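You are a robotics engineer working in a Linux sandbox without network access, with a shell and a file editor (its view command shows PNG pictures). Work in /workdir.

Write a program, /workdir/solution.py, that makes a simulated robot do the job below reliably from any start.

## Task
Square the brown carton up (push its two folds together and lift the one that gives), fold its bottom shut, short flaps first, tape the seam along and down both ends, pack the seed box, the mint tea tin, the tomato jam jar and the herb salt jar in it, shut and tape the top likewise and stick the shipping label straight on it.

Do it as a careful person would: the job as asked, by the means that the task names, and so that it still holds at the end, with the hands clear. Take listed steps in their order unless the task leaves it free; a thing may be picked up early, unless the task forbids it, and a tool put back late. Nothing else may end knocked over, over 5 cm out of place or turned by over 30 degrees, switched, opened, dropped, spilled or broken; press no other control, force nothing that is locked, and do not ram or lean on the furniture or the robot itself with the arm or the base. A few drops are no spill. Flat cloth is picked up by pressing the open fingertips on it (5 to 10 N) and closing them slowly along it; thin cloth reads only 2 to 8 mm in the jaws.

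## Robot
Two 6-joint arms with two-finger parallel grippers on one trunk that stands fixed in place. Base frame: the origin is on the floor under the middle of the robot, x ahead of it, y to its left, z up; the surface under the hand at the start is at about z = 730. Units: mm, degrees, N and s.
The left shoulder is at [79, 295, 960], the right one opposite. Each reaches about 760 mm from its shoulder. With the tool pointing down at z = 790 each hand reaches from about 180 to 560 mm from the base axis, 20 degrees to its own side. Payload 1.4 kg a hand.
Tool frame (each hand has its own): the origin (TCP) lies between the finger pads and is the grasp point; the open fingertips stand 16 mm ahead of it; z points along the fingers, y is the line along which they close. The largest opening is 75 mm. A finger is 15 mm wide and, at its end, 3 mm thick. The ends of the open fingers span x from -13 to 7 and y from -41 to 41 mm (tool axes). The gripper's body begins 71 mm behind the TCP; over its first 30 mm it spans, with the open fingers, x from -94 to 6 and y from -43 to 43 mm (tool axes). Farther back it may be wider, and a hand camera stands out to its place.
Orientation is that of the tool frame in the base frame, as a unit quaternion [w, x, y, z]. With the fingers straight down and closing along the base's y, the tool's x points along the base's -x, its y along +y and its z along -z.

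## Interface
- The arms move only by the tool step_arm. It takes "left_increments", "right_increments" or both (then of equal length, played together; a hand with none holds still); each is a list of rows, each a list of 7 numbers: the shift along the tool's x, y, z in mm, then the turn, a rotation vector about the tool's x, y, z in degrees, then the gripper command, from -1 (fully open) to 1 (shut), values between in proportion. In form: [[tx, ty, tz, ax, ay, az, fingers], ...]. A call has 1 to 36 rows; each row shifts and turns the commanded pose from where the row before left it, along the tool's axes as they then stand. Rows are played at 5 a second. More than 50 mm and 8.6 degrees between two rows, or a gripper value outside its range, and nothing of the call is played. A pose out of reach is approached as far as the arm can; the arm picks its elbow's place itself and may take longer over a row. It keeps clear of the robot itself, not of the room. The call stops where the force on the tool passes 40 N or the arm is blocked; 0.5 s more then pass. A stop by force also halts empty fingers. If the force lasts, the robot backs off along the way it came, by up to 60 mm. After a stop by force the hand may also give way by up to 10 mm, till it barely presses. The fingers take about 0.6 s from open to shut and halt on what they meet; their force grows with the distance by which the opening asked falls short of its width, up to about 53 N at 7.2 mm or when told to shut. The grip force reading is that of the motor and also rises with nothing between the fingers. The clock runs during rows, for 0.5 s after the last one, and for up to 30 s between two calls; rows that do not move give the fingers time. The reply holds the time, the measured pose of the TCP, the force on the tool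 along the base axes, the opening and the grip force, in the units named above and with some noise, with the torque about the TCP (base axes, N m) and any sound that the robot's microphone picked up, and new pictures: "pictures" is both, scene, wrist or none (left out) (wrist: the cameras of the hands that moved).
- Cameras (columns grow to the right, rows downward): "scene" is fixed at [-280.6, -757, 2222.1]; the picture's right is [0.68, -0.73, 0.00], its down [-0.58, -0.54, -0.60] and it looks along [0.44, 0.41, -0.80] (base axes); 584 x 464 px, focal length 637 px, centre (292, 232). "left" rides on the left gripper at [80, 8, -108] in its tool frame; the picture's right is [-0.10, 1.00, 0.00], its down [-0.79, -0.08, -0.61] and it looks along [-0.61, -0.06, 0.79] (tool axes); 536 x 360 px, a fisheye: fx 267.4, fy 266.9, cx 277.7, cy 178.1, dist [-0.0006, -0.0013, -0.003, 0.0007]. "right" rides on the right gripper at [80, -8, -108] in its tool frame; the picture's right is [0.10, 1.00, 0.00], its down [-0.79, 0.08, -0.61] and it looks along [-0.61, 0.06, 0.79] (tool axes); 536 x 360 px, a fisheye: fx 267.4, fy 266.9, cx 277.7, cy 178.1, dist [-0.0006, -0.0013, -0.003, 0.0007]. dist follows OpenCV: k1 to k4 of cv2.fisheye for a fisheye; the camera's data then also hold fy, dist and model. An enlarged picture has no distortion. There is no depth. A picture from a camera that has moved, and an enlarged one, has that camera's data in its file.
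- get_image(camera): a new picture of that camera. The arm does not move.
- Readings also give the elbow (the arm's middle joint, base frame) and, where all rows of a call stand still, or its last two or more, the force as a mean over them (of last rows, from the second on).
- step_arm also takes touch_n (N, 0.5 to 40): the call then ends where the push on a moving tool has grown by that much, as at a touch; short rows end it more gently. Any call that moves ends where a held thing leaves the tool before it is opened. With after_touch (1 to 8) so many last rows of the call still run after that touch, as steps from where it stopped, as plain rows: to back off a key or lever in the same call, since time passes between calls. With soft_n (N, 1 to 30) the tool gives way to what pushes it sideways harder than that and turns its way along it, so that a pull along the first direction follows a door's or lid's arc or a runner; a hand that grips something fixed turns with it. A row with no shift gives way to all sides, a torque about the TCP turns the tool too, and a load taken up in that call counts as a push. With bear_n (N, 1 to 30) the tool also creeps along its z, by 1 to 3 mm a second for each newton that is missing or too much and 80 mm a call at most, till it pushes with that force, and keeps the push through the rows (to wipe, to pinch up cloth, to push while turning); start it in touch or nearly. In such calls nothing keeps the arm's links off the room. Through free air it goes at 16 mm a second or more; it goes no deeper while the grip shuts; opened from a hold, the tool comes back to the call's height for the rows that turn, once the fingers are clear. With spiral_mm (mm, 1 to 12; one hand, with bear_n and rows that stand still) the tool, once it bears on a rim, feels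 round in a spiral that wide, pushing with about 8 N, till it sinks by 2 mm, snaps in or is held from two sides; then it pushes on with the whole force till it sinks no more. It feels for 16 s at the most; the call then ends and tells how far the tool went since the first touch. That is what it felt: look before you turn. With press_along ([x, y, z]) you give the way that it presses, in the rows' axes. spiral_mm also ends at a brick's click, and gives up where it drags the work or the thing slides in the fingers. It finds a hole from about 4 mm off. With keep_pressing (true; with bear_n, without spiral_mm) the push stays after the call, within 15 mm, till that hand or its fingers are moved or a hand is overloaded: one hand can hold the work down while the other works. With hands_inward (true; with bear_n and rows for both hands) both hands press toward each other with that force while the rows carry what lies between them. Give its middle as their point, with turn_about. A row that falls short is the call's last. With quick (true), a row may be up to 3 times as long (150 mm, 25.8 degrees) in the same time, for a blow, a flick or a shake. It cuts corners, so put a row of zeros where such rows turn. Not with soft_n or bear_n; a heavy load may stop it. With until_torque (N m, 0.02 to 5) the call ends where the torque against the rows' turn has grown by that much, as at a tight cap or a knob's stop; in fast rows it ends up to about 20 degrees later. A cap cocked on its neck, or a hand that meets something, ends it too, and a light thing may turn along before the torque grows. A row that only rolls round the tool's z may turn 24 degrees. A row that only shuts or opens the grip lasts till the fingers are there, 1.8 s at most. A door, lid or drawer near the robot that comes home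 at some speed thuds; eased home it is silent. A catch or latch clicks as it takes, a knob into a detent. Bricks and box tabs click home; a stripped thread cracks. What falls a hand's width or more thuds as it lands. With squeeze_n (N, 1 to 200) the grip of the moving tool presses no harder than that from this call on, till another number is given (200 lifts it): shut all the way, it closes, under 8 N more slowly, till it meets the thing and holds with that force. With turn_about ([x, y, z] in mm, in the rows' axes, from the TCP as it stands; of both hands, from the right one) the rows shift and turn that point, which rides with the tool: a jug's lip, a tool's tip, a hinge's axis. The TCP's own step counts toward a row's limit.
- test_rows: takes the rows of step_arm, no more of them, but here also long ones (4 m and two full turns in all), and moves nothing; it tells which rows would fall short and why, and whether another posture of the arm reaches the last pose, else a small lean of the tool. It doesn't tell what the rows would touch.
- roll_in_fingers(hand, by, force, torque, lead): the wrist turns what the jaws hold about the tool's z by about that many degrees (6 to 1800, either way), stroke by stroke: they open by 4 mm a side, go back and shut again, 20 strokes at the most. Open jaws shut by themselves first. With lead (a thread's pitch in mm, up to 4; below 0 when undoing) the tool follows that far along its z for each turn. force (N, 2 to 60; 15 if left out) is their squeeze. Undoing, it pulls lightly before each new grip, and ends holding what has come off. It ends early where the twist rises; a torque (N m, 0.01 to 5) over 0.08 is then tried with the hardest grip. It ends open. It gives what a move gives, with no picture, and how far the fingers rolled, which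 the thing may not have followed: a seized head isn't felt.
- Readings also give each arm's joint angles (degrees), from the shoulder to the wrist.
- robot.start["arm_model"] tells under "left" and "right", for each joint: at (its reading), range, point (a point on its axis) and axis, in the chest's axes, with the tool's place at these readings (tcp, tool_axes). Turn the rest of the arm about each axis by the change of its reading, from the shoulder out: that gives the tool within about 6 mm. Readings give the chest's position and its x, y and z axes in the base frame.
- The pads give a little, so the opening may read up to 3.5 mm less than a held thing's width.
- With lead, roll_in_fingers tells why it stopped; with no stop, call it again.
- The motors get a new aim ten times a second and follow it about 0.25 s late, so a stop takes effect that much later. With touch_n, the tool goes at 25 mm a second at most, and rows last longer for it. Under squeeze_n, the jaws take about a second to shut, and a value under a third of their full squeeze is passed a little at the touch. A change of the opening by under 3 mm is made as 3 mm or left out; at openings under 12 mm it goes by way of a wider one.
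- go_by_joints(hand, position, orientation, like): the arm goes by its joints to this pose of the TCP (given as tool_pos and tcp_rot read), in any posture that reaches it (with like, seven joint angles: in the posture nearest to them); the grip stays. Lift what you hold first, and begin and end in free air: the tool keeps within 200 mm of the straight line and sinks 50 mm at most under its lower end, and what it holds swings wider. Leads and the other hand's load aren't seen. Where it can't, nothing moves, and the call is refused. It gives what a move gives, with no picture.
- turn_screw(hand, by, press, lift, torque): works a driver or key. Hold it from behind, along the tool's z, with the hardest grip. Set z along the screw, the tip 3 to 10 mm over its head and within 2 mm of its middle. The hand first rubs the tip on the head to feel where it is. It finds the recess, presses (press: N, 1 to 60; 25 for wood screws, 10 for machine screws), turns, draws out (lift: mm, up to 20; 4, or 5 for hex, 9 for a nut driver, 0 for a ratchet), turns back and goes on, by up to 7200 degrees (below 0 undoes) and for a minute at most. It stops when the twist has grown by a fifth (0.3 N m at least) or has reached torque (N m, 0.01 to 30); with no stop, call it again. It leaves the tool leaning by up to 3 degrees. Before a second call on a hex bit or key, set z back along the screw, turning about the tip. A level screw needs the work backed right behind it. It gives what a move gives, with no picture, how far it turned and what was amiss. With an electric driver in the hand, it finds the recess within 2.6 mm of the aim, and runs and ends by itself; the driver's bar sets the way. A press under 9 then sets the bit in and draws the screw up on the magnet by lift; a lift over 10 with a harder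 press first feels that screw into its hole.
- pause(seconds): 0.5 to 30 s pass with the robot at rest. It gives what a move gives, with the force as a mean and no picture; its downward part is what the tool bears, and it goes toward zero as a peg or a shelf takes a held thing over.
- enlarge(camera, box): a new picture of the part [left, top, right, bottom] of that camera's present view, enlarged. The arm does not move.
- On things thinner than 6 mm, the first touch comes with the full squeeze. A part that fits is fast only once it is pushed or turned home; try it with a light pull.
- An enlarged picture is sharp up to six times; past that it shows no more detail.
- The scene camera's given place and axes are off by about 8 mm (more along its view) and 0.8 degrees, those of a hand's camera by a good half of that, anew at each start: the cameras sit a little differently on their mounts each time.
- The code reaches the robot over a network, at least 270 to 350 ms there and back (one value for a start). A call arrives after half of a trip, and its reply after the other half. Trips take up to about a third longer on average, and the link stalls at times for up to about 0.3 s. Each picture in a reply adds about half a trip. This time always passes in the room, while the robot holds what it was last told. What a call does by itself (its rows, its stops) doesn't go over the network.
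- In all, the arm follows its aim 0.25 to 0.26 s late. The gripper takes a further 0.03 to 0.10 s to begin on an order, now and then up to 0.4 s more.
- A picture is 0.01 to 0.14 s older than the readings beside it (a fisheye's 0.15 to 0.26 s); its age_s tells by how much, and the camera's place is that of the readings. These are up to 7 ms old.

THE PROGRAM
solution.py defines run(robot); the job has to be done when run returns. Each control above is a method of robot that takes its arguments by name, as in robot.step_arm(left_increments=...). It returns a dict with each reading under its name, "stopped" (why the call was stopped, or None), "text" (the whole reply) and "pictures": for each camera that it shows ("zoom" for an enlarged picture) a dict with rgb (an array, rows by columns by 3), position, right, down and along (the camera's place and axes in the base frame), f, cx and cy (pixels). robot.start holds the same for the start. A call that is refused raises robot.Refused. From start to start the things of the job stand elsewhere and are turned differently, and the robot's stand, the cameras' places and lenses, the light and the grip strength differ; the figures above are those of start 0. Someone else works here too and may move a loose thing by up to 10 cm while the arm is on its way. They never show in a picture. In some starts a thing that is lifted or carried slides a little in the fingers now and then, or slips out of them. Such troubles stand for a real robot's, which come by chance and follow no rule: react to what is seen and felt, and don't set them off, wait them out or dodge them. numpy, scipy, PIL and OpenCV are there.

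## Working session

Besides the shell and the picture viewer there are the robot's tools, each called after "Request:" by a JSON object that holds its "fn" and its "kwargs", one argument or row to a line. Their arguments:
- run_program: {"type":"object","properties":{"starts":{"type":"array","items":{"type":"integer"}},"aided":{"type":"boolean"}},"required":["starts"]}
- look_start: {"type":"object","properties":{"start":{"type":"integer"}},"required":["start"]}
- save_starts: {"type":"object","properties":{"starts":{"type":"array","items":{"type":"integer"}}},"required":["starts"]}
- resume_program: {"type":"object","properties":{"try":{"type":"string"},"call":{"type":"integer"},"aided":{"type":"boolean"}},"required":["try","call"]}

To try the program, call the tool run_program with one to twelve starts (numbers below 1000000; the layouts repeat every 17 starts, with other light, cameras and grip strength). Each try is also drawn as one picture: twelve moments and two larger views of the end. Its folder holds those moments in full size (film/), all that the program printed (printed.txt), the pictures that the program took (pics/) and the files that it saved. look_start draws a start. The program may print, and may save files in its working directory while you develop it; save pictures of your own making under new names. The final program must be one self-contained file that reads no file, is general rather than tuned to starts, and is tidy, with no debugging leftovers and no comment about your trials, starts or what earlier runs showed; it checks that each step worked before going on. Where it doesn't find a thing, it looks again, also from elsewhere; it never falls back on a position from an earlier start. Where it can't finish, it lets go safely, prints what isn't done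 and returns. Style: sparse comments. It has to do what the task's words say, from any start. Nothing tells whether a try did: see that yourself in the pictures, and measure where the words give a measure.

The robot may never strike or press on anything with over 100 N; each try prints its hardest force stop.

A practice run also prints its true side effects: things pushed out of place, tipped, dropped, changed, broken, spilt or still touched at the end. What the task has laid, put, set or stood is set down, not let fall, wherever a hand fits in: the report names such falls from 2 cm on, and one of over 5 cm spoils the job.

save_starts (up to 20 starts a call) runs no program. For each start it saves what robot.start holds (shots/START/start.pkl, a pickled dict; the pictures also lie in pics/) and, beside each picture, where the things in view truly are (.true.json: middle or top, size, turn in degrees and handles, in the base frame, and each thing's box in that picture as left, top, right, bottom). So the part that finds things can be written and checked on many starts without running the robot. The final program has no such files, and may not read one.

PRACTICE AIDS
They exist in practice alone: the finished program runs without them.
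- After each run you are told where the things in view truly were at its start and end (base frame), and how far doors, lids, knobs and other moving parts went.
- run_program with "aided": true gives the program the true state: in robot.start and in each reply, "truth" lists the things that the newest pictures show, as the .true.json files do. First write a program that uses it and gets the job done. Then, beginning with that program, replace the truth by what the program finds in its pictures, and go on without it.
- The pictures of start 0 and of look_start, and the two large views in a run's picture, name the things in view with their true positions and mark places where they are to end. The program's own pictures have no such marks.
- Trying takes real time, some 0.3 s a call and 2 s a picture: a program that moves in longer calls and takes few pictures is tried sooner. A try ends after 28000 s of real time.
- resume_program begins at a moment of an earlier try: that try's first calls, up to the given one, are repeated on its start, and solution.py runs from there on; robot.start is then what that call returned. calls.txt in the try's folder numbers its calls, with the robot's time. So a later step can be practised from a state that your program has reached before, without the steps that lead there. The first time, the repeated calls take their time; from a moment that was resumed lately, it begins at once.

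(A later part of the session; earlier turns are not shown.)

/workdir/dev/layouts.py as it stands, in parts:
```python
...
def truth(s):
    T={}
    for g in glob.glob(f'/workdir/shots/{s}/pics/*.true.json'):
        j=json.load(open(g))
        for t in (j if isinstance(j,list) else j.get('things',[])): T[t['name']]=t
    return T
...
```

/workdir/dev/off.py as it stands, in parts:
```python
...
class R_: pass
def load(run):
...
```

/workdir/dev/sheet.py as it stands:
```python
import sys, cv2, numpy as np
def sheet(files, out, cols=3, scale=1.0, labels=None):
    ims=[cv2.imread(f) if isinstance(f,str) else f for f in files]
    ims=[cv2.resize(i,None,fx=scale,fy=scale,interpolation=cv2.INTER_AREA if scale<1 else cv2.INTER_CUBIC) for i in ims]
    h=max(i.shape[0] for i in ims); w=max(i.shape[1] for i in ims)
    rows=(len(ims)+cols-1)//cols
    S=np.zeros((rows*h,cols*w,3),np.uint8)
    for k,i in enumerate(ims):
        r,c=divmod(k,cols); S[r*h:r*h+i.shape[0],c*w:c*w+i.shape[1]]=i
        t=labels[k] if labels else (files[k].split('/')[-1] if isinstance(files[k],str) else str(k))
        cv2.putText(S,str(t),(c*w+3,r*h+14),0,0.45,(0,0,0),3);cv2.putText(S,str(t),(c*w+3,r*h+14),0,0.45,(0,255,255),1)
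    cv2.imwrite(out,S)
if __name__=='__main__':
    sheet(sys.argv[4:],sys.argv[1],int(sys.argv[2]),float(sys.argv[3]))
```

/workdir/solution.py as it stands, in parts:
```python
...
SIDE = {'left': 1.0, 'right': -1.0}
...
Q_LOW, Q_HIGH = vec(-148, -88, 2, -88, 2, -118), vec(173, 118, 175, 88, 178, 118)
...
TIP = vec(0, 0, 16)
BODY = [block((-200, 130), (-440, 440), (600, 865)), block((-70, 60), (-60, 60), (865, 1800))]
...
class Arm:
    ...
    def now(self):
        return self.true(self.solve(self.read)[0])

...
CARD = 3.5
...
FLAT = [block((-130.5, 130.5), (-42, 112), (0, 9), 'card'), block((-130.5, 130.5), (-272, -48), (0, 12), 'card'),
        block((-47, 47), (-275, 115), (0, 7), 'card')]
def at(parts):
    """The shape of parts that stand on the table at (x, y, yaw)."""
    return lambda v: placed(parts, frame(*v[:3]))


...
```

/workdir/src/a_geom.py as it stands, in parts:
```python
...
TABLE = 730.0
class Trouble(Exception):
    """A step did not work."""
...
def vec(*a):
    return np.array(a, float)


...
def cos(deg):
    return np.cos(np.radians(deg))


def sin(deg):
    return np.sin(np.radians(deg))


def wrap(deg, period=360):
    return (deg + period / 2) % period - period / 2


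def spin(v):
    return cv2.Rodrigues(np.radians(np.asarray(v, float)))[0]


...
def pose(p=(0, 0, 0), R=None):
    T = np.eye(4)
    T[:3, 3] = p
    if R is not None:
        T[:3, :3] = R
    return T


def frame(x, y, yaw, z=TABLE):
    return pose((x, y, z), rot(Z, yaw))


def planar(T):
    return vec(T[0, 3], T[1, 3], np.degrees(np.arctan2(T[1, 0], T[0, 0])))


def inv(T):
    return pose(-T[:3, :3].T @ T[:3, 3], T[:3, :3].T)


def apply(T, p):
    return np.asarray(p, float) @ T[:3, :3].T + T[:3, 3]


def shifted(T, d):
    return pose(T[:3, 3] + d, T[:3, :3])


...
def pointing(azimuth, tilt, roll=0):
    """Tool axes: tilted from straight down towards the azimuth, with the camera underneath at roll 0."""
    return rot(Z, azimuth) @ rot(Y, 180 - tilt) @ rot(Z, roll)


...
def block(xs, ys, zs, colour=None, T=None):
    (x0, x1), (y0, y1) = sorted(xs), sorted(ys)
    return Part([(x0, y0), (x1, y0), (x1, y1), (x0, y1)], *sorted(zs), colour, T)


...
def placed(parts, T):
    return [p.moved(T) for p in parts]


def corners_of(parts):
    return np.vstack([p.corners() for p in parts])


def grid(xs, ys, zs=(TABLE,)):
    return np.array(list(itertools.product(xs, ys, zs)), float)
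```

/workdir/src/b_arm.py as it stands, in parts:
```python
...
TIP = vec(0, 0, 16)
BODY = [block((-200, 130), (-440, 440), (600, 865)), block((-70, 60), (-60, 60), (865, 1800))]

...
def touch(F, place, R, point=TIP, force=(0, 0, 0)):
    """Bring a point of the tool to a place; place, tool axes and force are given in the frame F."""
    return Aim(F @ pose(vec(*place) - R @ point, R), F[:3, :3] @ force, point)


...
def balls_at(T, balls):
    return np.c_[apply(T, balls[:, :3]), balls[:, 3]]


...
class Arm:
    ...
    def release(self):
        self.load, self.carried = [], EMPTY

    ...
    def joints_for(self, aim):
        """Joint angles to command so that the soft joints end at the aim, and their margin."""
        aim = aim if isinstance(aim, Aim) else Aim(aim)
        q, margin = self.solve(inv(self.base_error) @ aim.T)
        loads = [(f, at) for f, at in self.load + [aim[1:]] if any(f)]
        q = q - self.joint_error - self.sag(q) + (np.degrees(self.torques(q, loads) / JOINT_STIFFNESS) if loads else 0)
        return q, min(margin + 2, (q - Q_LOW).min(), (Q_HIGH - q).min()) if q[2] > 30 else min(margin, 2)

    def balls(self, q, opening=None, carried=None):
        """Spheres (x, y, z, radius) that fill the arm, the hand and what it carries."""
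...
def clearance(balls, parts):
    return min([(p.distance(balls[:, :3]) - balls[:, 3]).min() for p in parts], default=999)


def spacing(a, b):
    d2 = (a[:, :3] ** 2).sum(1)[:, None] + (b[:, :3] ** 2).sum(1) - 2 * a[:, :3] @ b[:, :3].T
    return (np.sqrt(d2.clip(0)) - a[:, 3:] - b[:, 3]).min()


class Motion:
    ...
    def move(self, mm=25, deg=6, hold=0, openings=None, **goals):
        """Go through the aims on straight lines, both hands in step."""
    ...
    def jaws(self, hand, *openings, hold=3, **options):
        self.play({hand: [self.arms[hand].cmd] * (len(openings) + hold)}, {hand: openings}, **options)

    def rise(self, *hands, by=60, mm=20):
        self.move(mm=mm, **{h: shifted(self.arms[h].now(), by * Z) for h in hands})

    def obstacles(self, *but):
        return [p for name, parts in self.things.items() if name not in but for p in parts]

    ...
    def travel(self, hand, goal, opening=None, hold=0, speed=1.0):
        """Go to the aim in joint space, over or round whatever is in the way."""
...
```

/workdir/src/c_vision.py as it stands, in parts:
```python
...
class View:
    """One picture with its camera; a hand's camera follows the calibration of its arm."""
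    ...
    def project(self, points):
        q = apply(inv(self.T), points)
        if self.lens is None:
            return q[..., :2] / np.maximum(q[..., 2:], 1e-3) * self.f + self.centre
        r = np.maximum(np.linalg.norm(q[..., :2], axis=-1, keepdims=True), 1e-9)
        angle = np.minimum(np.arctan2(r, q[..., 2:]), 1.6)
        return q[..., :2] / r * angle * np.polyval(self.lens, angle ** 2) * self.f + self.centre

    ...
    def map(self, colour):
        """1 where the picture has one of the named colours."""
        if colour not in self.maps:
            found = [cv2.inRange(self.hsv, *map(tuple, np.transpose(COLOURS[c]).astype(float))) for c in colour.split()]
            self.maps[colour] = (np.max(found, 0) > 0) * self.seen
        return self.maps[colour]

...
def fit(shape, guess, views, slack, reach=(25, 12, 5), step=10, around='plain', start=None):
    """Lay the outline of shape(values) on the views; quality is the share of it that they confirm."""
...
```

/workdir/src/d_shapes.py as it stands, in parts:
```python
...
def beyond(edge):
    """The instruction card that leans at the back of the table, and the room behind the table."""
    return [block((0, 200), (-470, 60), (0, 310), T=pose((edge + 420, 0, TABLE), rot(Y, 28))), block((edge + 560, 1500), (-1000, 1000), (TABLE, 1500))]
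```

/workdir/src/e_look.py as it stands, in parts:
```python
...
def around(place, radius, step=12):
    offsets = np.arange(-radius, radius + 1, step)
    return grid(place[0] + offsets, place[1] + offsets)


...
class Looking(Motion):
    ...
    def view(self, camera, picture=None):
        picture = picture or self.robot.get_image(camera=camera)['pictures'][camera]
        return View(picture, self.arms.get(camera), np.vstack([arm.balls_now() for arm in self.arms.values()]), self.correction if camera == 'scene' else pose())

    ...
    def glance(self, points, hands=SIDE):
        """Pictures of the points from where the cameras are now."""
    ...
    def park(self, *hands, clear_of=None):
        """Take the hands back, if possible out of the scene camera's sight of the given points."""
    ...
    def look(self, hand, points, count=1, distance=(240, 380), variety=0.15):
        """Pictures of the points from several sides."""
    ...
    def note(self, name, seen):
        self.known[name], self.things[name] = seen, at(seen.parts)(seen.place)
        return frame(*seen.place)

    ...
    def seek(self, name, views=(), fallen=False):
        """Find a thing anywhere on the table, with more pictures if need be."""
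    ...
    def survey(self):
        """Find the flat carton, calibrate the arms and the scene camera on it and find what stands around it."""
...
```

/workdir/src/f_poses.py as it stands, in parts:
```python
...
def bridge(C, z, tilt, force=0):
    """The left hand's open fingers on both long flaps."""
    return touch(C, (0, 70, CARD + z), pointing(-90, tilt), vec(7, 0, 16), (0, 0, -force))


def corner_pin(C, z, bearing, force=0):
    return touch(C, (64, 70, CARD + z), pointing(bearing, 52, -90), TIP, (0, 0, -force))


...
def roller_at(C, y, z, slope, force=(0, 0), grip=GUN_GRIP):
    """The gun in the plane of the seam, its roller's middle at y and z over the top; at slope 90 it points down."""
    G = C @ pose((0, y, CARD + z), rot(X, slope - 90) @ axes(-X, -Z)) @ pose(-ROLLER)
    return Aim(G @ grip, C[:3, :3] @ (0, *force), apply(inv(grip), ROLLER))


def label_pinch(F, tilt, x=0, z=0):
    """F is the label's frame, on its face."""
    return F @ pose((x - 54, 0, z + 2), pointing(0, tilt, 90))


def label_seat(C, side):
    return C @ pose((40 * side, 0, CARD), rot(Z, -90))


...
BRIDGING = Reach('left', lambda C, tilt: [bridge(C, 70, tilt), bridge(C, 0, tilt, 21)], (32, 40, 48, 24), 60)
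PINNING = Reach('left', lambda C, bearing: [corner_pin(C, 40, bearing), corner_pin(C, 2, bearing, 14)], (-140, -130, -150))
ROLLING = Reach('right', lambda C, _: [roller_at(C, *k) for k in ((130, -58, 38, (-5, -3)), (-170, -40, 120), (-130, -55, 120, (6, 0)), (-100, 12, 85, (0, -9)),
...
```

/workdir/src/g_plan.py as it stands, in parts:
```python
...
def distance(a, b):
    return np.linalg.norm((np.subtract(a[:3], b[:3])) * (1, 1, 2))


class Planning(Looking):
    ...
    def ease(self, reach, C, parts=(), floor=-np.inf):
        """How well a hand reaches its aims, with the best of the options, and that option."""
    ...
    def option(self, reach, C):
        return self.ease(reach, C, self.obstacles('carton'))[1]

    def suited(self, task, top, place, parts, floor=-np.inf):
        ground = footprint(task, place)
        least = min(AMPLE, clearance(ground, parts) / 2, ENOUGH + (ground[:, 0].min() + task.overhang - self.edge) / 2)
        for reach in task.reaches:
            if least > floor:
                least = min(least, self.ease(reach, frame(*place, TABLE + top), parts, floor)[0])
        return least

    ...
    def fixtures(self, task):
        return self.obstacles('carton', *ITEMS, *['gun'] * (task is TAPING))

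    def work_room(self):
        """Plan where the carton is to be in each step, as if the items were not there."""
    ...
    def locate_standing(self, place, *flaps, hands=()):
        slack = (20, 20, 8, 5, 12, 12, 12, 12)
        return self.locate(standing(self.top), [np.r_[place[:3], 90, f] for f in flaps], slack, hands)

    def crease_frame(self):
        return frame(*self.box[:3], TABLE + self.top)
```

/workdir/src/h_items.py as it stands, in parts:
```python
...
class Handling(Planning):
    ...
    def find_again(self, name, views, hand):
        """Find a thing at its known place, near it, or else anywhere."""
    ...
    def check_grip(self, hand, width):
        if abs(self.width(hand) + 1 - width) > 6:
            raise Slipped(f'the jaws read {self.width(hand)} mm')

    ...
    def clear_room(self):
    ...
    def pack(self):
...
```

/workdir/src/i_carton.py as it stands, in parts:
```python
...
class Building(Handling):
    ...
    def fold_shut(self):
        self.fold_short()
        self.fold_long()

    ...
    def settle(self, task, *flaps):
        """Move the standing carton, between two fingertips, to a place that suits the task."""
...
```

```bash
cd /workdir; cat > src/j_tape.py <<'E'
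# ---------------------------------------------------------------- tape

GUN_WEIGHT, GUN_CENTRE, HANDLE = 4.5, vec(10, 0, 29), 22


def gun_grip(tilt):
    """The grip for moving the gun about on the table, with the camera towards the handle's end."""
    return pose((-70, -17, 27), pointing(0, tilt))


def gun_reach(grip_of, options, *frames):
    return Reach('right', lambda _, o: [shifted(G @ grip_of(o), up * Z) for G in frames for up in (0, 80)], options, 50)


class Taping(Building):
    def take_gun(self, grip):
        """Grip the gun where it lies; False if it is not where it was taken to be."""
        G = frame(*self.known['gun'].place)
        self.travel('right', shifted(G @ grip, 85 * Z), 60, hold=2)
        old, self.heard = self.known['gun'].place, []
        G = self.find_again('gun', self.glance(corners_of(self.things['gun']), ['right']), 'right')
        if distance(self.known['gun'].place, old) > 20:
            return False
        self.move(right=[shifted(G @ grip, 40 * Z), G @ grip], mm=15, hold=2)
        self.jaws('right', 45, 35, 27, 20, 10, 0, squeeze_n=200)
        self.check_grip('right', HANDLE)
        del self.things['gun']
        self.grip = grip
        self.right.load, self.right.carried = [(GUN_WEIGHT * Z, apply(inv(grip), GUN_CENTRE))], balls_at(inv(grip), GUN_BALLS)
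        return True

    def lay_gun(self, place):
        T = frame(*place) @ self.grip
        self.move(right=shifted(T, 12 * Z), mm=15, hold=1)
        self.move(right=T, mm=5, hold=1)
        self.check_grip('right', HANDLE)
        self.right.release()
        self.move(right=T, hold=1)
        self.jaws('right', 55)
        self.note('gun', Seen(GUN, vec(*place), 1))
        self.move(right=shifted(T, 85 * Z), mm=18)

    def shift_gun(self, place):
        G, goal = frame(*self.known['gun'].place), frame(*place)
        grip = gun_grip(self.ease(gun_reach(gun_grip, (0, 12, 24, 34), G, goal), None, self.obstacles('gun'))[1])
        if self.take_gun(grip):
            self.move(right=shifted(self.right.now(), 15 * Z), mm=8)
            self.lay_gun(place)

    def ready_place(self):
        """Where the gun has to lie to be taken with the camera towards its roller, as taping needs."""
        here, parts, best = self.known['gun'].place, self.obstacles('gun'), (-np.inf, None)
        G = frame(*here)
        places = [planar(shifted(G @ frame(-20, 0, wrap(yaw - here[2]), 0) @ pose(20 * X), (dx, dy, 0)))
                  for dx, dy, yaw in grid(range(-150, 91, 30), range(-60, 121, 30), range(0, 81, 8))]
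        for place in [here] + sorted(places, key=lambda p: distance(p, here)):
            cost, F = distance(place, here) / 80 + 3 * (place is not here), frame(*place)
            least = min(AMPLE, clearance(balls_at(F, GUN_BALLS), parts) / 3, (place[0] - self.edge - 75) / 3, (place[1] - self.gun_home[1] + 45) / 3)
            for reach in (gun_reach(lambda _: GUN_GRIP, [0], F), gun_reach(gun_grip, (0, 12, 24, 34), F))[:1 + (place is not here)]:
                if least - cost > best[0]:
                    least = min(least, self.ease(reach, None, parts, best[0] + cost)[0])
            best = max(best, (least - cost, place), key=lambda b: b[0])
        return best[1]

    def gun_lost(self):
        place = apply(self.right.now() @ inv(self.grip), GUN_CENTRE)
        self.right.release()
        self.jaws('right', 60, hold=1)
        self.rise('right', by=max(TABLE + 150 - self.tip('right')[2], 20))
        self.seek('gun', self.look('right', around(place, 150, 50) + 20 * Z, 2, (300, 420)), True)

    def with_gun(self, action):
        """Repeat the action until it reports success, picking the gun up again if it falls."""
        for _ in range(6):
            try:
                if action():
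                    return
            except Slipped as slip:
                print(f'tape gun: {slip}')
                self.gun_lost()
        raise Trouble('the tape gun could not be handled')

    def fetch_gun(self):
        place = self.ready_place()
        if distance(place, self.known['gun'].place) > 1:
            return self.shift_gun(place)
        if self.take_gun(GUN_GRIP):
            self.gun_rest = self.known['gun'].place
            self.move(right=shifted(self.right.now(), 50 * Z), mm=12)
            self.travel('right', roller_at(self.crease_frame(), -185, -35, 115), hold=3, speed=0.7)
            self.check_grip('right', HANDLE)
            self.check_gun()
            return True

    def check_gun(self):
        """Measure how the gun sits in the hand."""
        held = self.right.now() @ inv(GUN_GRIP)
        offset = lambda v: pose(GUN_GRIP[:3, 3]) @ pose(v[:3], spin(v[3:])) @ pose(-GUN_GRIP[:3, 3])
        points = corners_of(placed(GUN, held))
        found = fit(lambda v: placed(GUN, held @ offset(v)), np.zeros(6), self.glance(points, ['left']), (5, 3, 5, 2, 4, 2), (20, 10, 5), 6)
        self.measured = found

    def return_gun(self):
        if len(self.right.carried):
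            self.travel('right', shifted(frame(*self.gun_rest) @ self.grip, 50 * Z), speed=0.7)
            self.lay_gun(self.gun_rest)
        return True

    def gun_back_home(self):
        off = np.subtract(self.known['gun'].place, self.gun_home)
        if np.linalg.norm(off[:2]) < 20 and abs(wrap(off[2])) < 10:
            return True
        self.shift_gun(self.gun_home)
        self.find_again('gun', self.glance(corners_of(self.things['gun']), ['right']), 'right')

    def lay_tape(self):
        """One strip, up the right end, along the seam and down the left end; True if it ran through uncut."""
        C = self.crease_frame()
        tilt, bearing = self.option(BRIDGING, C), self.option(PINNING, C)
        roller = lambda y, z, slope, along=0, down=0: roller_at(C, y, z, slope, (along, -down), self.grip)
        height = lambda: self.tip('right', apply(inv(self.grip), ROLLER))[2]
        self.travel('left', bridge(C, 75, tilt), 60)
        self.move(left=bridge(C, 25, tilt), mm=8)
        self.move(left=[bridge(C, 10, tilt, 10), bridge(C, 0, tilt, 21)], mm=6, hold=2, openings={'left': [40]})
        self.move(right=roller(-150, -55, 120), mm=15, deg=4, hold=1)
        self.move(right=[roller(-130.5, -55, 120), roller(-130.5, -55, 120, 6)], mm=5, hold=2)
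        self.heard = []
        self.move(right=roller(-130.5, -5, 115, 5), mm=8, deg=4)
        self.move(right=[roller(-118.5 - 12 * cos(a), 12 * sin(a), 115 - a / 6, 5 * cos(a), 8 * sin(a)) for a in (0, 20, 45, 70, 90)], mm=4, deg=4, hold=2)
        self.move(right=[roller(y, 12, 85, 0, 9) for y in (-100, -70, -30)], mm=6, deg=3, hold=2)
        self.move(left=bridge(C, 45, tilt), mm=12)
        self.move(left=corner_pin(C, 40, bearing), openings={'left': [0]})
        self.move(left=corner_pin(C, 2, bearing), mm=10, hold=1)
        self.move(left=corner_pin(C, 2, bearing, 14), mm=8, hold=1)
        self.move(right=[roller(40, 12, 70, 2, 8), roller(100, 12, 38, 3, 5)], mm=10, deg=4, hold=2)
        level = height()
        for y in range(110, 153, 6):
            self.move(right=roller(y, 12, 38, 3, 5), mm=5, hold=2)
            if height() < level - 5:
                break
        self.move(right=roller(130, -8, 38, -4, 3), mm=5, hold=2)
        self.move(right=roller(130, -45, 38, -5, 3), mm=5)
        whole, self.heard = any('rip' in s for s in self.heard) and not any('snap' in s for s in self.heard), []
        self.move(right=roller(130, -58, 38, -5, 3), mm=5, hold=2)
        self.move(right=roller(130, -58, 54, -5, 3), mm=5, deg=4, hold=2)
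        self.move(right=[roller(162, -50, 54), roller(162, 40, 75)], mm=15, deg=4)
        self.move(right=roller(-190, 45, 110), left=[corner_pin(C, 30, bearing), corner_pin(C, 70, bearing)])
        return whole

    def tape(self):
        self.settle(TAPING, TENT)
        self.park('left')
        for _ in range(3):
            self.with_gun(self.fetch_gun)
            whole = self.lay_tape()
            self.with_gun(self.return_gun)
            self.locate_standing(self.box, SHUT, TENT)
            if whole and min(self.box[4], self.box[6]) > 80:
                return
        raise Trouble('the tape does not hold')


E
cat > src/k_job.py <<'E'
# ---------------------------------------------------------------- the label, and the whole job

LABEL_ARC = ((18, 55), (9, 35), (3, 15), (0, 2))


def label_press(F, x, up, force=0):
    return touch(F, (x, 0, up), pointing(0, 50), vec(7, 0, 16), (0, 0, -force))


def label_pin(F, up, azimuth, force=0):
    return touch(F, (42, 0, up), pointing(azimuth, 20), vec(7, 0, 16), (0, 0, -force))


class Job(Taping):
    def __init__(self, robot):
        super().__init__(robot)
        self.packed = set()

    def get_ready(self):
        self.survey()
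        self.box, self.gun_home = np.r_[self.known['carton'].place, 2], self.known['gun'].place
        self.clear_room()

    def stick_label(self):
        C = self.crease_frame()
        seat = lambda _, o: [label_pinch(label_seat(C, o[0]), o[1], *k) for k in ((18, 90), (0, 2), (-45, 30))] + [label_press(label_seat(C, o[0]), x, 0, 8) for x in (-45, 25)]
        side, tilt = self.option(Reach('left', seat, list(itertools.product((-1, 1), (63, 68, 58))), 10), C)
        self.travel('left', label_pinch(frame(*self.known['label'].place, TABLE + 75), tilt, -60, 60), 30, hold=2)
        views = [self.view('left')]
        found = fit(at(LABEL), self.known['label'].place, views, (15, 15, 12), (18, 8, 3), 6, 'dark')
        F, P = frame(*found.values, TABLE + 75), label_seat(C, side)
        self.move(left=label_pinch(F, tilt, -35, 5), hold=1)
        self.move(left=label_pinch(F, tilt), mm=8, hold=2)
        self.jaws('left', 0, hold=4, squeeze_n=200)
        self.move(left=label_pinch(F, tilt, 0, 40), mm=5)
        self.move(left=label_pinch(F, tilt, 0, 125), mm=10)
        self.move(left=label_pinch(P, tilt, 18, 100), hold=3)
        self.move(left=[label_pinch(P, tilt, *k) for k in LABEL_ARC], mm=4, hold=2)
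        azimuth = self.option(Reach('right', lambda _, a: [label_pin(P, 50, a), label_pin(P, 0, a, 8)], (120, 90, 150, 60)), C)
        self.travel('right', label_pin(P, 50, azimuth), 0)
        self.move(right=[label_pin(P, 0, azimuth), label_pin(P, 0, azimuth, 10)], mm=8, hold=1)
        self.move(left=label_pinch(P, tilt, 0, 7), hold=3, openings={'left': [10]})
        self.move(left=label_pinch(P, tilt, -25, 8), mm=4, hold=1)
        self.move(left=label_pinch(P, tilt, -45, 40), mm=8)
        self.move(right=label_pin(P, 70, azimuth), mm=12)
        self.park('right')
        self.move(left=label_press(P, -48, 25), openings={'left': [50]})
        for x in (-48, -20, 10, 45):
            self.move(left=[label_press(P, x, 12), label_press(P, x, 0), label_press(P, x, 0, 8), label_press(P, x, 0), label_press(P, x, 12)], mm=6)
        self.rise('left')

    def let_go(self):
        self.park(*SIDE)

    def steps(self):
        return [
            ('find the things and make room', self.get_ready),
            ('square the carton up', self.square_up),
            ('stand it bottom up', self.stand_up),
            ('fold the bottom shut', self.fold_shut),
            ('tape the bottom', self.tape),
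            ('turn the carton upright', self.turn_over),
            ('pack the items', lambda: (self.settle(FOLDING, OPEN), self.pack())),
            ('fold the top shut', lambda: (self.locate_standing(self.box, OPEN, hands=['right']), self.fold_shut())),
            ('tape the top', self.tape),
            ('put the tape gun back', lambda: self.with_gun(self.gun_back_home)),
            ('stick the label on', self.stick_label),
        ]


def run(robot):
    job = Job(robot)
    steps = job.steps()
    try:
        while steps:
            steps[0][1]()
            del steps[0]
    except (Trouble, robot.Refused) as trouble:
        print(f'Stopped: {trouble}. Not done: {", ".join(what for what, _ in steps)}.')
    job.let_go()
E
cat > /tmp/pl1.py <<'E'
exec(open('/workdir/dev/off.py').read())
from layouts import truth
EDGE=[220,230,330,180,230,330,330,230,275,280,180,330,280,130,230,240,180]
FL=[(470,-60,10),(439,-191,20),(514,-158,-6),(360,-37,0),(410,-137,0),(510,-87,0),(468,-92,16),(407,-204,13),(460,-137,0),(453,-174,2),(360,-237,0),(510,-87,0),(460,-37,0),(255,-105,29),(336,-209,3),(397,-143,33),(335,-155,-10)]
GUNS={4:(444,-550,5),2:(596,-534,-11),6:(556,-453,-3),10:(394,-650,5),13:(345,-527,22),15:(505,-469,-4)}
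def setup(s):
    r=R_(); r.start=pickle.load(open(f'/workdir/shots/{s}/start.pkl','rb')); j=Job(r); T=truth(s)
    j.edge=EDGE[s]; j.things['beyond']=beyond(j.edge); j.first_views=[j.scene]
    j.note('carton',Seen(FLAT,vec(*FL[s]),1)); j.box=np.r_[FL[s],2]
    g=GUNS.get(s,(j.edge+214,FL[s][1]-413+(FL[s][2]>5)*60,5)); j.note('gun',Seen(GUN,vec(*g),1)); j.gun_home=vec(*g)
    t=T['shipping label']; j.note('label',Seen(LABEL+FEEDER,vec(*t['centre'][:2],t['yaw']+90),1))
    for n in ITEMS: t=T[n]; j.note(n,Seen(ITEMS[n],vec(*t['centre'][:2],t['yaw']+90),1))
    return j
TASKS=((SQUARING, 0), (STANDING_UP, ON_FLAPS), (TAPING, ON_FLAPS), (TURNING_OVER, ON_FLAPS), (FOLDING, ON_BOTTOM), (TAPING, ON_BOTTOM))
if __name__=='__main__':
  for s in map(int,sys.argv[1:]):
    j=setup(s); t=time.time(); taken=j.work_room()
    print(s,'e',j.edge,*['%d,%d,%d:%.0f'%(*j.plan[id(k),top],j.suited(k,top,j.plan[id(k),top],j.fixtures(k))) for k,top in TASKS],'| way:',[n[:4] for n in ITEMS if clearance(taken,j.things[n])<10],'t%.0f'%(time.time()-t),flush=True)
E
(OMP_NUM_THREADS=1 python3 /tmp/pl1.py 0 1 2 3 4 5 6 7 8 > /tmp/o1 2>&1 &  OMP_NUM_THREADS=1 python3 /tmp/pl1.py 9 10 11 12 13 14 15 16 >/tmp/o2 2>&1; wait); cat /tmp/o1 /tmp/o2
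```

```text
0 e 220 455,-15,8:8 440,-75,8:8 470,-90,36:8 470,-90,16:8 485,-120,0:8 455,-135,30:8 | way: ['toma'] t3
1 e 230 410,-150,16:8 425,-165,8:6 455,-165,36:8 455,-165,16:8 470,-180,0:8 455,-150,30:8 | way: ['seed', 'toma'] t3
2 e 330 500,-165,0:8 455,-165,0:8 500,-105,42:8 500,-105,16:8 500,-120,0:8 500,-120,36:8 | way: ['toma'] t4
3 e 180 360,-37,0:4 440,-75,8:8 440,-120,30:7 440,-120,16:8 485,-135,0:8 455,-135,30:8 | way: [] t8
4 e 230 410,-137,0:8 410,-165,0:8 440,-195,36:8 440,-195,16:8 455,-210,0:8 455,-150,30:8 | way: ['seed'] t2
5 e 330 510,-87,0:8 470,-135,0:8 500,-105,42:8 500,-105,16:8 500,-120,0:8 500,-120,36:8 | way: [] t3
6 e 330 470,-75,8:8 470,-120,0:8 500,-105,42:8 500,-105,16:8 500,-120,0:8 500,-120,36:8 | way: ['toma'] t3
7 e 230 410,-165,8:8 410,-195,0:8 440,-195,36:8 440,-195,16:8 455,-210,0:8 455,-150,30:8 | way: ['seed'] t3
8 e 275 460,-137,0:8 455,-165,0:8 455,-165,36:8 455,-165,16:8 470,-180,0:8 455,-150,30:8 | way: ['toma'] t2
9 e 280 453,-174,2:8 440,-195,0:8 440,-195,36:8 440,-195,16:8 455,-210,0:8 455,-150,30:8 | way: [] t2
10 e 180 360,-237,0:4 365,-255,0:8 425,-240,36:8 425,-240,16:8 440,-255,8:8 350,-105,30:-21 | way: ['seed', 'toma'] t2
11 e 330 510,-87,0:8 470,-135,0:8 500,-105,42:8 500,-105,16:8 500,-120,0:8 500,-120,36:8 | way: [] t3
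12 e 280 460,-37,0:8 440,-75,8:8 470,-90,36:8 470,-90,16:8 500,-120,0:8 500,-120,36:8 | way: ['mint'] t3
13 e 130 320,-150,-8:2 335,-195,0:8 320,-30,36:-37 335,-75,16:8 410,-225,-8:8 380,-105,36:-16 | way: ['mint'] t14
14 e 230 365,-210,0:8 365,-240,0:8 425,-240,36:8 425,-240,16:8 440,-255,8:8 440,-165,30:8 | way: ['seed'] t2
15 e 240 395,-120,8:8 395,-150,8:8 455,-150,36:8 455,-150,16:8 485,-150,0:8 455,-150,30:8 | way: ['seed'] t3
16 e 180 335,-155,-10:6 335,-195,0:8 425,-225,36:8 425,-225,16:8 425,-240,0:8 440,-165,30:8 | way: ['seed'] t3
```

```bash
cd /workdir; cat > /tmp/f2.py <<'E'
exec(open('/workdir/dev/off.py').read())
A={h:Arm(h) for h in SIDE}
def ease(r,C):
    best=(-99,None,None)
    for o in r.options:
        m=[]
        for a in r.aims(C,o):
            q,mg=A[r.hand].joints_for(a); c=clearance(A[r.hand].balls(q,r.opening,r.carried),BODY)/2; k=np.minimum(q-Q_LOW,Q_HIGH-q)
            m.append((min(mg,c),'B' if c<mg else 'R' if k.min()>mg+.1 else str(int(k.argmin())+1)))
        k=int(np.argmin([x[0] for x in m])); best=max(best,(m[k][0],k,m[k][1]),key=lambda b:b[0])
    return best
def show(name,R,z,yaws,xs=(340,370,400,430,460),ys=(-100,-140,-180,-220,-260)):
    print(name)
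    for yaw in yaws:
        for x in xs:
            print(' yaw',yaw,'x',x,end=': ')
            for y in ys:
                e=[ease(r,frame(x,y,yaw,z)) for r in R]; k=int(np.argmin([a[0] for a in e])); print('%4.0f r%d.%d %s'%(e[k][0],k,*e[k][1:]),end=' |')
            print()
if __name__=='__main__':
  show('tape up',TAPING.reaches,911,(20,30,40));show('tape low',TAPING.reaches,834.5,(10,20,30,40))
E
python3 /tmp/f2.py
```

```text
tape up
 yaw 20 x 340:  -12 r0.4 B | -12 r0.4 B | -10 r0.4 B | -10 r0.4 B |  -9 r0.4 B |
 yaw 20 x 370:   -7 r0.0 B |  -3 r0.4 B |  -2 r0.4 B |  -4 r1.0 R | -13 r1.0 R |
 yaw 20 x 400:   -1 r1.0 4 |  -4 r1.0 R | -10 r1.0 R | -17 r1.0 R | -26 r1.0 R |
 yaw 20 x 430:  -13 r1.0 R | -18 r1.0 R | -23 r1.0 R | -30 r1.0 R | -38 r1.0 R |
 yaw 20 x 460:  -27 r1.0 R | -31 r1.0 R | -37 r1.0 R | -43 r1.0 R | -51 r1.0 R |
 yaw 30 x 340:  -25 r0.4 B | -25 r0.4 B | -25 r0.4 B | -25 r0.4 B | -10 r0.4 B |
 yaw 30 x 370:  -13 r0.4 B | -12 r0.4 B | -11 r0.4 B | -10 r0.4 B |  -8 r0.4 B |
 yaw 30 x 400:   -4 r0.4 B |  -3 r0.4 B |  -1 r0.4 B |   1 r0.4 B |   1 r1.0 R |
 yaw 30 x 430:    2 r0.4 B |   6 r0.0 B |   6 r1.0 R |  -3 r1.0 R | -12 r1.0 R |
 yaw 30 x 460:    0 r1.0 R |  -4 r1.0 R |  -9 r1.0 R | -16 r1.0 R | -24 r1.0 R |
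 yaw 40 x 340:  -38 r0.4 B | -38 r0.4 B | -25 r0.4 B | -12 r0.4 B | -10 r0.4 B |
 yaw 40 x 370:  -23 r0.4 B | -23 r0.4 B | -21 r0.4 B |  -5 r0.4 B |   2 r0.0 3 |
 yaw 40 x 400:  -11 r0.4 B | -10 r0.4 B |  -8 r0.4 B |  -1 r0.4 B |  -1 r4.0 4 |
 yaw 40 x 430:   -1 r0.4 B |  -0 r0.4 B |   3 r0.4 B |   7 r0.4 B |  -9 r4.0 4 |
 yaw 40 x 460:    7 r0.4 B |   8 r0.4 B |  14 r0.4 B |   3 r4.0 4 | -14 r4.0 4 |
tape low
 yaw 10 x 340:   -7 r0.4 B |  -5 r0.4 B |  -3 r0.0 B |  -9 r1.0 R | -19 r1.0 R |
 yaw 10 x 370:   -6 r1.0 4 |  -7 r1.0 R | -14 r1.0 R | -22 r1.0 R | -32 r1.0 R |
 yaw 10 x 400:  -16 r1.0 R | -21 r1.0 R | -28 r1.0 R | -36 r1.0 R | -45 r1.0 R |
 yaw 10 x 430:  -30 r1.0 R | -35 r1.0 R | -42 r1.0 R | -49 r1.0 R | -58 r1.0 R |
 yaw 10 x 460:  -45 r1.0 R | -50 r1.0 R | -56 r1.0 R | -63 r1.0 R | -71 r1.0 R |
 yaw 20 x 340:  -15 r0.0 B | -14 r0.0 B | -13 r0.0 B | -11 r0.4 B | -10 r0.4 B |
 yaw 20 x 370:   -9 r0.4 B |  -6 r0.0 B |  -3 r0.0 B |  -3 r0.0 B |  -3 r1.0 R |
 yaw 20 x 400:   -1 r0.4 B |  -1 r0.4 B |   1 r1.0 R |  -7 r1.0 R | -16 r1.0 R |
 yaw 20 x 430:   -3 r1.0 R |  -7 r1.0 R | -13 r1.0 R | -21 r1.0 R | -29 r1.0 R |
 yaw 20 x 460:  -18 r1.0 R | -22 r1.0 R | -27 r1.0 R | -34 r1.0 R | -43 r1.0 R |
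 yaw 30 x 340:  -25 r0.4 B | -26 r0.4 B | -26 r0.4 B | -26 r0.4 B | -10 r0.4 B |
 yaw 30 x 370:  -15 r0.0 B | -14 r0.0 B | -12 r0.4 B | -11 r0.4 B |  -9 r0.0 4 |
 yaw 30 x 400:   -7 r0.0 B |  -5 r0.0 B |  -4 r0.0 B |  -1 r0.0 4 |  -9 r0.0 4 |
 yaw 30 x 430:    1 r0.4 B |   2 r0.0 B |   5 r0.0 4 |  -1 r0.0 4 |  -7 r0.0 4 |
 yaw 30 x 460:    5 r0.4 B |   9 r1.0 R |   1 r1.0 R |  -6 r1.0 R | -15 r1.0 R |
 yaw 40 x 340:  -39 r0.4 B | -39 r0.4 B | -25 r0.4 B | -12 r0.4 B | -21 r0.0 4 |
 yaw 40 x 370:  -24 r0.4 B | -24 r0.4 B | -22 r0.4 B | -12 r0.0 4 | -23 r0.0 4 |
 yaw 40 x 400:  -12 r0.4 B | -10 r0.4 B |  -9 r0.4 B | -12 r0.0 4 | -24 r0.0 4 |
 yaw 40 x 430:   -3 r0.0 B |  -2 r0.0 B |  -4 r0.0 4 | -11 r0.0 4 | -22 r0.0 4 |
 yaw 40 x 460:    5 r0.0 B |   3 r0.0 4 |  -3 r0.0 4 | -10 r0.0 4 | -18 r0.0 4 |
```

```bash
cd /workdir; cat > /tmp/col.py <<'E'
exec(open('/workdir/dev/off.py').read())
ims=[]
for s in (0,10,13,4):
    st=pickle.load(open(f'/workdir/shots/{s}/start.pkl','rb')); v=View(st['pictures']['scene'])
    u=v.project(vec(0,0,950)); k=3
    im=cv2.warpAffine(v.rgb.astype(np.uint8)[...,::-1],np.array([[k,0,250-k*u[0]],[0,k,250-k*u[1]]]),(500,500),flags=cv2.INTER_CUBIC)
    im=(255*(im/255.)**0.6).astype(np.uint8)
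    for z in (865,950,1050,1150):
        c=apply(pose((0,0,z)),[(-70,-60,0),(60,-60,0),(60,60,0),(-70,60,0)])
        cv2.polylines(im,[((v.project(c)-u)*k+250).astype(np.int32)],True,(0,255,255),1)
        cv2.circle(im,((v.project(vec(0,0,z))-u)*k+250).astype(int).tolist(),2,(0,0,255),-1)
    ims.append(im)
cv2.imwrite('/workdir/dev/v/a.png',np.vstack([np.hstack(ims[:2]),np.hstack(ims[2:])]))
E
python3 /tmp/col.py
```

```text
(no output)
```

View /workdir/dev/v/a.png

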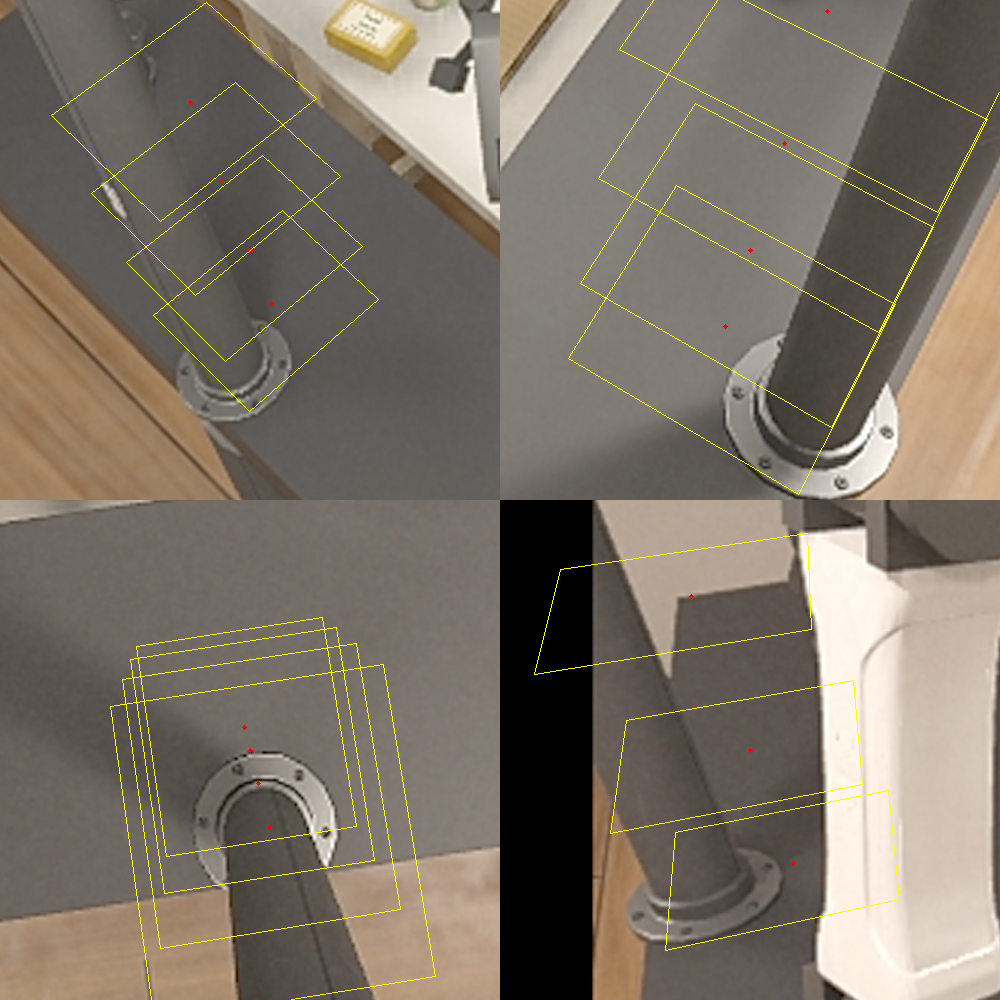

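```bash
cd /workdir; cat > /tmp/sub.py <<'E'
def sub(f,a,b):
    f=f if '/' in f else __import__('glob').glob(f'/workdir/src/{f}_*.py')[0]
    s=open(f).read(); assert s.count(a)==1,(f,a,s.count(a)); open(f,'w').write(s.replace(a,b))
E
python3 - <<'E'
exec(open('/tmp/sub.py').read())
sub('b','''block((-70, 60), (-60, 60), (865, 1800))]''','''block((-105, -25), (-40, 40), (865, 1800))]''')
sub('b','''(600, 865))''','''(600, 860))''')
sub('f','''def corner_pin(C, z, bearing, force=0):
    return touch(C, (64, 70, CARD + z), pointing(bearing, 52, -90), TIP, (0, 0, -force))''','''def corner_pin(C, z, way, force=0):
    return touch(C, (64, 75, CARD + z), pointing(*way, -90), TIP, (0, 0, -force))''')
sub('f','''lambda C, bearing: [corner_pin(C, 40, bearing), corner_pin(C, 2, bearing, 14)], (-140, -130, -150))''','''lambda C, way: [corner_pin(C, 40, way), corner_pin(C, 2, way, 14)], ((-140, 52), (-130, 54), (-120, 56)))''')
E
sed -i 's/tilt, bearing = self.option(BRIDGING/tilt, way = self.option(BRIDGING/; s/corner_pin(C, \([0-9]*\), bearing/corner_pin(C, \1, way/g' src/j_tape.py
python3 /tmp/f2.py
```

```text
tape up
 yaw 20 x 340:   19 r0.0 5 |  19 r0.0 5 |  19 r0.0 5 |  18 r0.2 5 |  13 r0.2 5 |
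 yaw 20 x 370:   23 r0.0 5 |  23 r0.0 5 |  24 r0.0 5 |  21 r0.2 5 |  15 r1.0 R |
 yaw 20 x 400:   27 r0.0 5 |  23 r1.0 R |  18 r1.0 R |  11 r1.0 R |   0 r1.0 R |
 yaw 20 x 430:   12 r1.0 R |   9 r1.0 R |   2 r1.0 R |  -4 r1.0 R | -13 r1.0 R |
 yaw 20 x 460:   -4 r1.0 R |  -7 r1.0 R | -12 r1.0 R | -18 r1.0 R | -25 r1.0 R |
 yaw 30 x 340:   17 r0.4 B |  17 r0.4 B |  18 r0.4 B |  13 r0.2 5 |   9 r0.2 5 |
 yaw 30 x 370:   24 r3.0 3 |  27 r0.2 5 |  21 r0.2 5 |  16 r0.2 5 |  12 r0.0 3 |
 yaw 30 x 400:   29 r3.0 3 |  29 r0.2 5 |  24 r0.2 5 |  19 r0.2 5 |  12 r0.0 3 |
 yaw 30 x 430:   33 r3.1 6 |  30 r0.0 4 |  26 r0.2 5 |  21 r0.2 5 |  14 r0.0 3 |
 yaw 30 x 460:   27 r1.0 R |  24 r1.0 R |  19 r1.0 R |  12 r1.0 R |   1 r1.0 R |
 yaw 40 x 340:    4 r0.4 B |   4 r0.4 B |   5 r0.4 B |   4 r3.0 6 |   2 r0.0 3 |
 yaw 40 x 370:   16 r3.1 6 |  15 r3.0 B |  13 r3.0 6 |   9 r0.0 3 |   2 r0.0 3 |
 yaw 40 x 400:   20 r3.1 6 |  18 r3.0 B |  17 r0.0 3 |   9 r0.0 3 |  -1 r4.0 4 |
 yaw 40 x 430:   28 r3.0 B |  24 r0.2 5 |  18 r0.0 3 |  10 r0.0 3 |  -9 r4.0 4 |
 yaw 40 x 460:   21 r4.1 5 |  20 r4.1 5 |  17 r4.0 R |   3 r4.0 4 | -14 r4.0 4 |
tape low
 yaw 10 x 340:   -4 r0.2 4 |   0 r0.2 4 |   4 r0.2 R |   8 r0.2 R |   8 r0.0 4 |
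 yaw 10 x 370:   -1 r0.2 4 |   3 r0.2 4 |   6 r0.2 R |   5 r1.0 R |  -6 r1.0 R |
 yaw 10 x 400:    2 r0.2 4 |   1 r1.0 R |  -4 r1.0 R | -11 r1.0 R | -20 r1.0 R |
 yaw 10 x 430:  -10 r1.0 R | -13 r1.0 R | -18 r1.0 R | -25 r1.0 R | -33 r1.0 R |
 yaw 10 x 460:  -24 r1.0 R | -28 r1.0 R | -33 r1.0 R | -39 r1.0 R | -47 r1.0 R |
 yaw 20 x 340:    3 r0.2 4 |   6 r0.2 R |   7 r0.0 B |   7 r0.0 4 |   0 r0.0 4 |
 yaw 20 x 370:    7 r0.2 4 |   9 r0.2 R |  12 r0.0 B |   7 r0.0 4 |   0 r0.0 4 |
 yaw 20 x 400:   10 r0.2 4 |  12 r0.2 4 |  13 r0.0 B |   7 r0.0 4 |   1 r0.0 4 |
 yaw 20 x 430:   13 r0.2 4 |  16 r0.2 4 |  14 r1.0 R |   7 r1.0 R |  -4 r1.0 R |
 yaw 20 x 460:    8 r1.0 R |   4 r1.0 R |  -2 r1.0 R |  -9 r1.0 R | -17 r1.0 R |
 yaw 30 x 340:   -1 r0.0 B |  -1 r0.0 B |  -1 r0.0 B |  -1 r0.0 4 |  -8 r0.0 4 |
 yaw 30 x 370:   12 r0.0 B |  11 r0.0 4 |   5 r0.0 4 |  -2 r0.0 4 |  -9 r0.0 4 |
 yaw 30 x 400:   12 r0.0 B |  11 r0.0 4 |   5 r0.0 4 |  -1 r0.0 4 |  -9 r0.0 4 |
 yaw 30 x 430:   12 r0.0 B |  11 r0.0 4 |   5 r0.0 4 |  -1 r0.0 4 |  -7 r0.0 4 |
 yaw 30 x 460:   18 r0.0 4 |  12 r0.0 4 |   7 r0.0 4 |   1 r0.0 4 |  -5 r0.0 4 |
 yaw 40 x 340:   -4 r0.0 B |  -4 r0.0 B |  -4 r0.0 B | -11 r0.0 4 | -21 r0.0 4 |
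 yaw 40 x 370:    5 r0.0 B |   2 r0.0 4 |  -4 r0.0 4 | -12 r0.0 4 | -23 r0.0 4 |
 yaw 40 x 400:    8 r0.0 4 |   2 r0.0 4 |  -4 r0.0 4 | -12 r0.0 4 | -24 r0.0 4 |
 yaw 40 x 430:    8 r0.0 4 |   2 r0.0 4 |  -4 r0.0 4 | -11 r0.0 4 | -22 r0.0 4 |
 yaw 40 x 460:    9 r0.0 4 |   3 r0.0 4 |  -3 r0.0 4 | -10 r0.0 4 | -18 r0.0 4 |
```

```bash
cd /workdir; cat > /tmp/f3.py <<'E'
exec(open('/workdir/dev/off.py').read())
A={h:Arm(h) for h in SIDE}; GB=ROLLING.carried
for top in (911,834.5):
  for x,y,yaw in ((400,-167,36),(400,-180,28),(400,-180,20),(380,-220,20),(360,-220,12),(440,-150,28),(450,-140,20)):
    C=frame(x,y,yaw,top); R=[A['right'].balls(A['right'].joints_for(roller_at(C,*k))[0],22,GB) for k in ((-30,12,85),(40,12,70),(70,12,54),(100,12,38),(135,12,38),(130,-58,38),(130,-58,54),(162,-50,54),(162,40,75))]
    print(top,x,y,yaw,end=': ')
    for way in ((-150,52),(-140,52),(-130,54),(-120,56),(-140,62)):
        q,m=A['left'].joints_for(corner_pin(C,2,way,14)); L=A['left'].balls(q,0); sp=[spacing(L,r) for r in R]
        print('%d m%3.0f s%3.0f@%d'%(way[0],m,min(sp),np.argmin(sp)),end=' | ')
    print()
E
python3 /tmp/f3.py
```

```text
911 400 -167 36: -150 m  7 s 42@5 | -140 m 27 s 36@4 | -130 m 42 s 24@5 | -120 m 47 s  1@5 | -140 m 30 s 44@4 | 
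911 400 -180 28: -150 m-19 s 12@5 | -140 m  0 s  7@5 | -130 m 24 s  8@4 | -120 m 42 s  0@5 | -140 m  8 s 15@5 | 
911 400 -180 20: -150 m-41 s-35@5 | -140 m-22 s-32@5 | -130 m -1 s-27@5 | -120 m 24 s-20@4 | -140 m-21 s-19@5 | 
911 380 -220 20: -150 m-41 s-15@5 | -140 m-21 s-11@5 | -130 m  1 s -4@5 | -120 m 25 s  1@5 | -140 m-17 s -1@5 | 
911 360 -220 12: -150 m-53 s-44@5 | -140 m-35 s-41@5 | -130 m-14 s-36@5 | -120 m 11 s-36@4 | -140 m-35 s-30@5 | 
911 440 -150 28: -150 m-33 s-17@5 | -140 m-14 s-14@5 | -130 m 10 s-15@4 | -120 m 32 s -3@4 | -140 m-11 s -3@5 | 
911 450 -140 20: -150 m-57 s-47@5 | -140 m-39 s-49@5 | -130 m-19 s-48@5 | -120 m  5 s-51@4 | -140 m-41 s-47@5 | 
834.5 400 -167 36: -150 m 15 s 40@4 | -140 m 35 s 48@7 | -130 m 43 s 24@5 | -120 m 47 s  1@5 | -140 m 30 s 55@5 | 
834.5 400 -180 28: -150 m-12 s  7@5 | -140 m 10 s  4@4 | -130 m 32 s 25@5 | -120 m 42 s  0@5 | -140 m 14 s 13@4 | 
834.5 400 -180 20: -150 m-34 s-37@5 | -140 m-15 s-32@5 | -130 m  8 s-31@4 | -120 m 31 s  1@5 | -140 m-16 s-25@5 | 
834.5 380 -220 20: -150 m-34 s-14@5 | -140 m-14 s-10@5 | -130 m 10 s -9@4 | -120 m 32 s  0@5 | -140 m-12 s -3@5 | 
834.5 360 -220 12: -150 m-47 s-40@4 | -140 m-28 s-35@4 | -130 m -7 s-31@4 | -120 m 18 s-14@4 | -140 m-30 s-29@5 | 
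834.5 440 -150 28: -150 m-26 s-20@5 | -140 m -6 s-16@5 | -130 m 17 s-11@4 | -120 m 39 s  0@5 | -140 m -5 s -8@5 | 
834.5 450 -140 20: -150 m-51 s-51@4 | -140 m-33 s-51@4 | -130 m-12 s-46@4 | -120 m 12 s-34@4 | -140 m-36 s-40@5 | 
```

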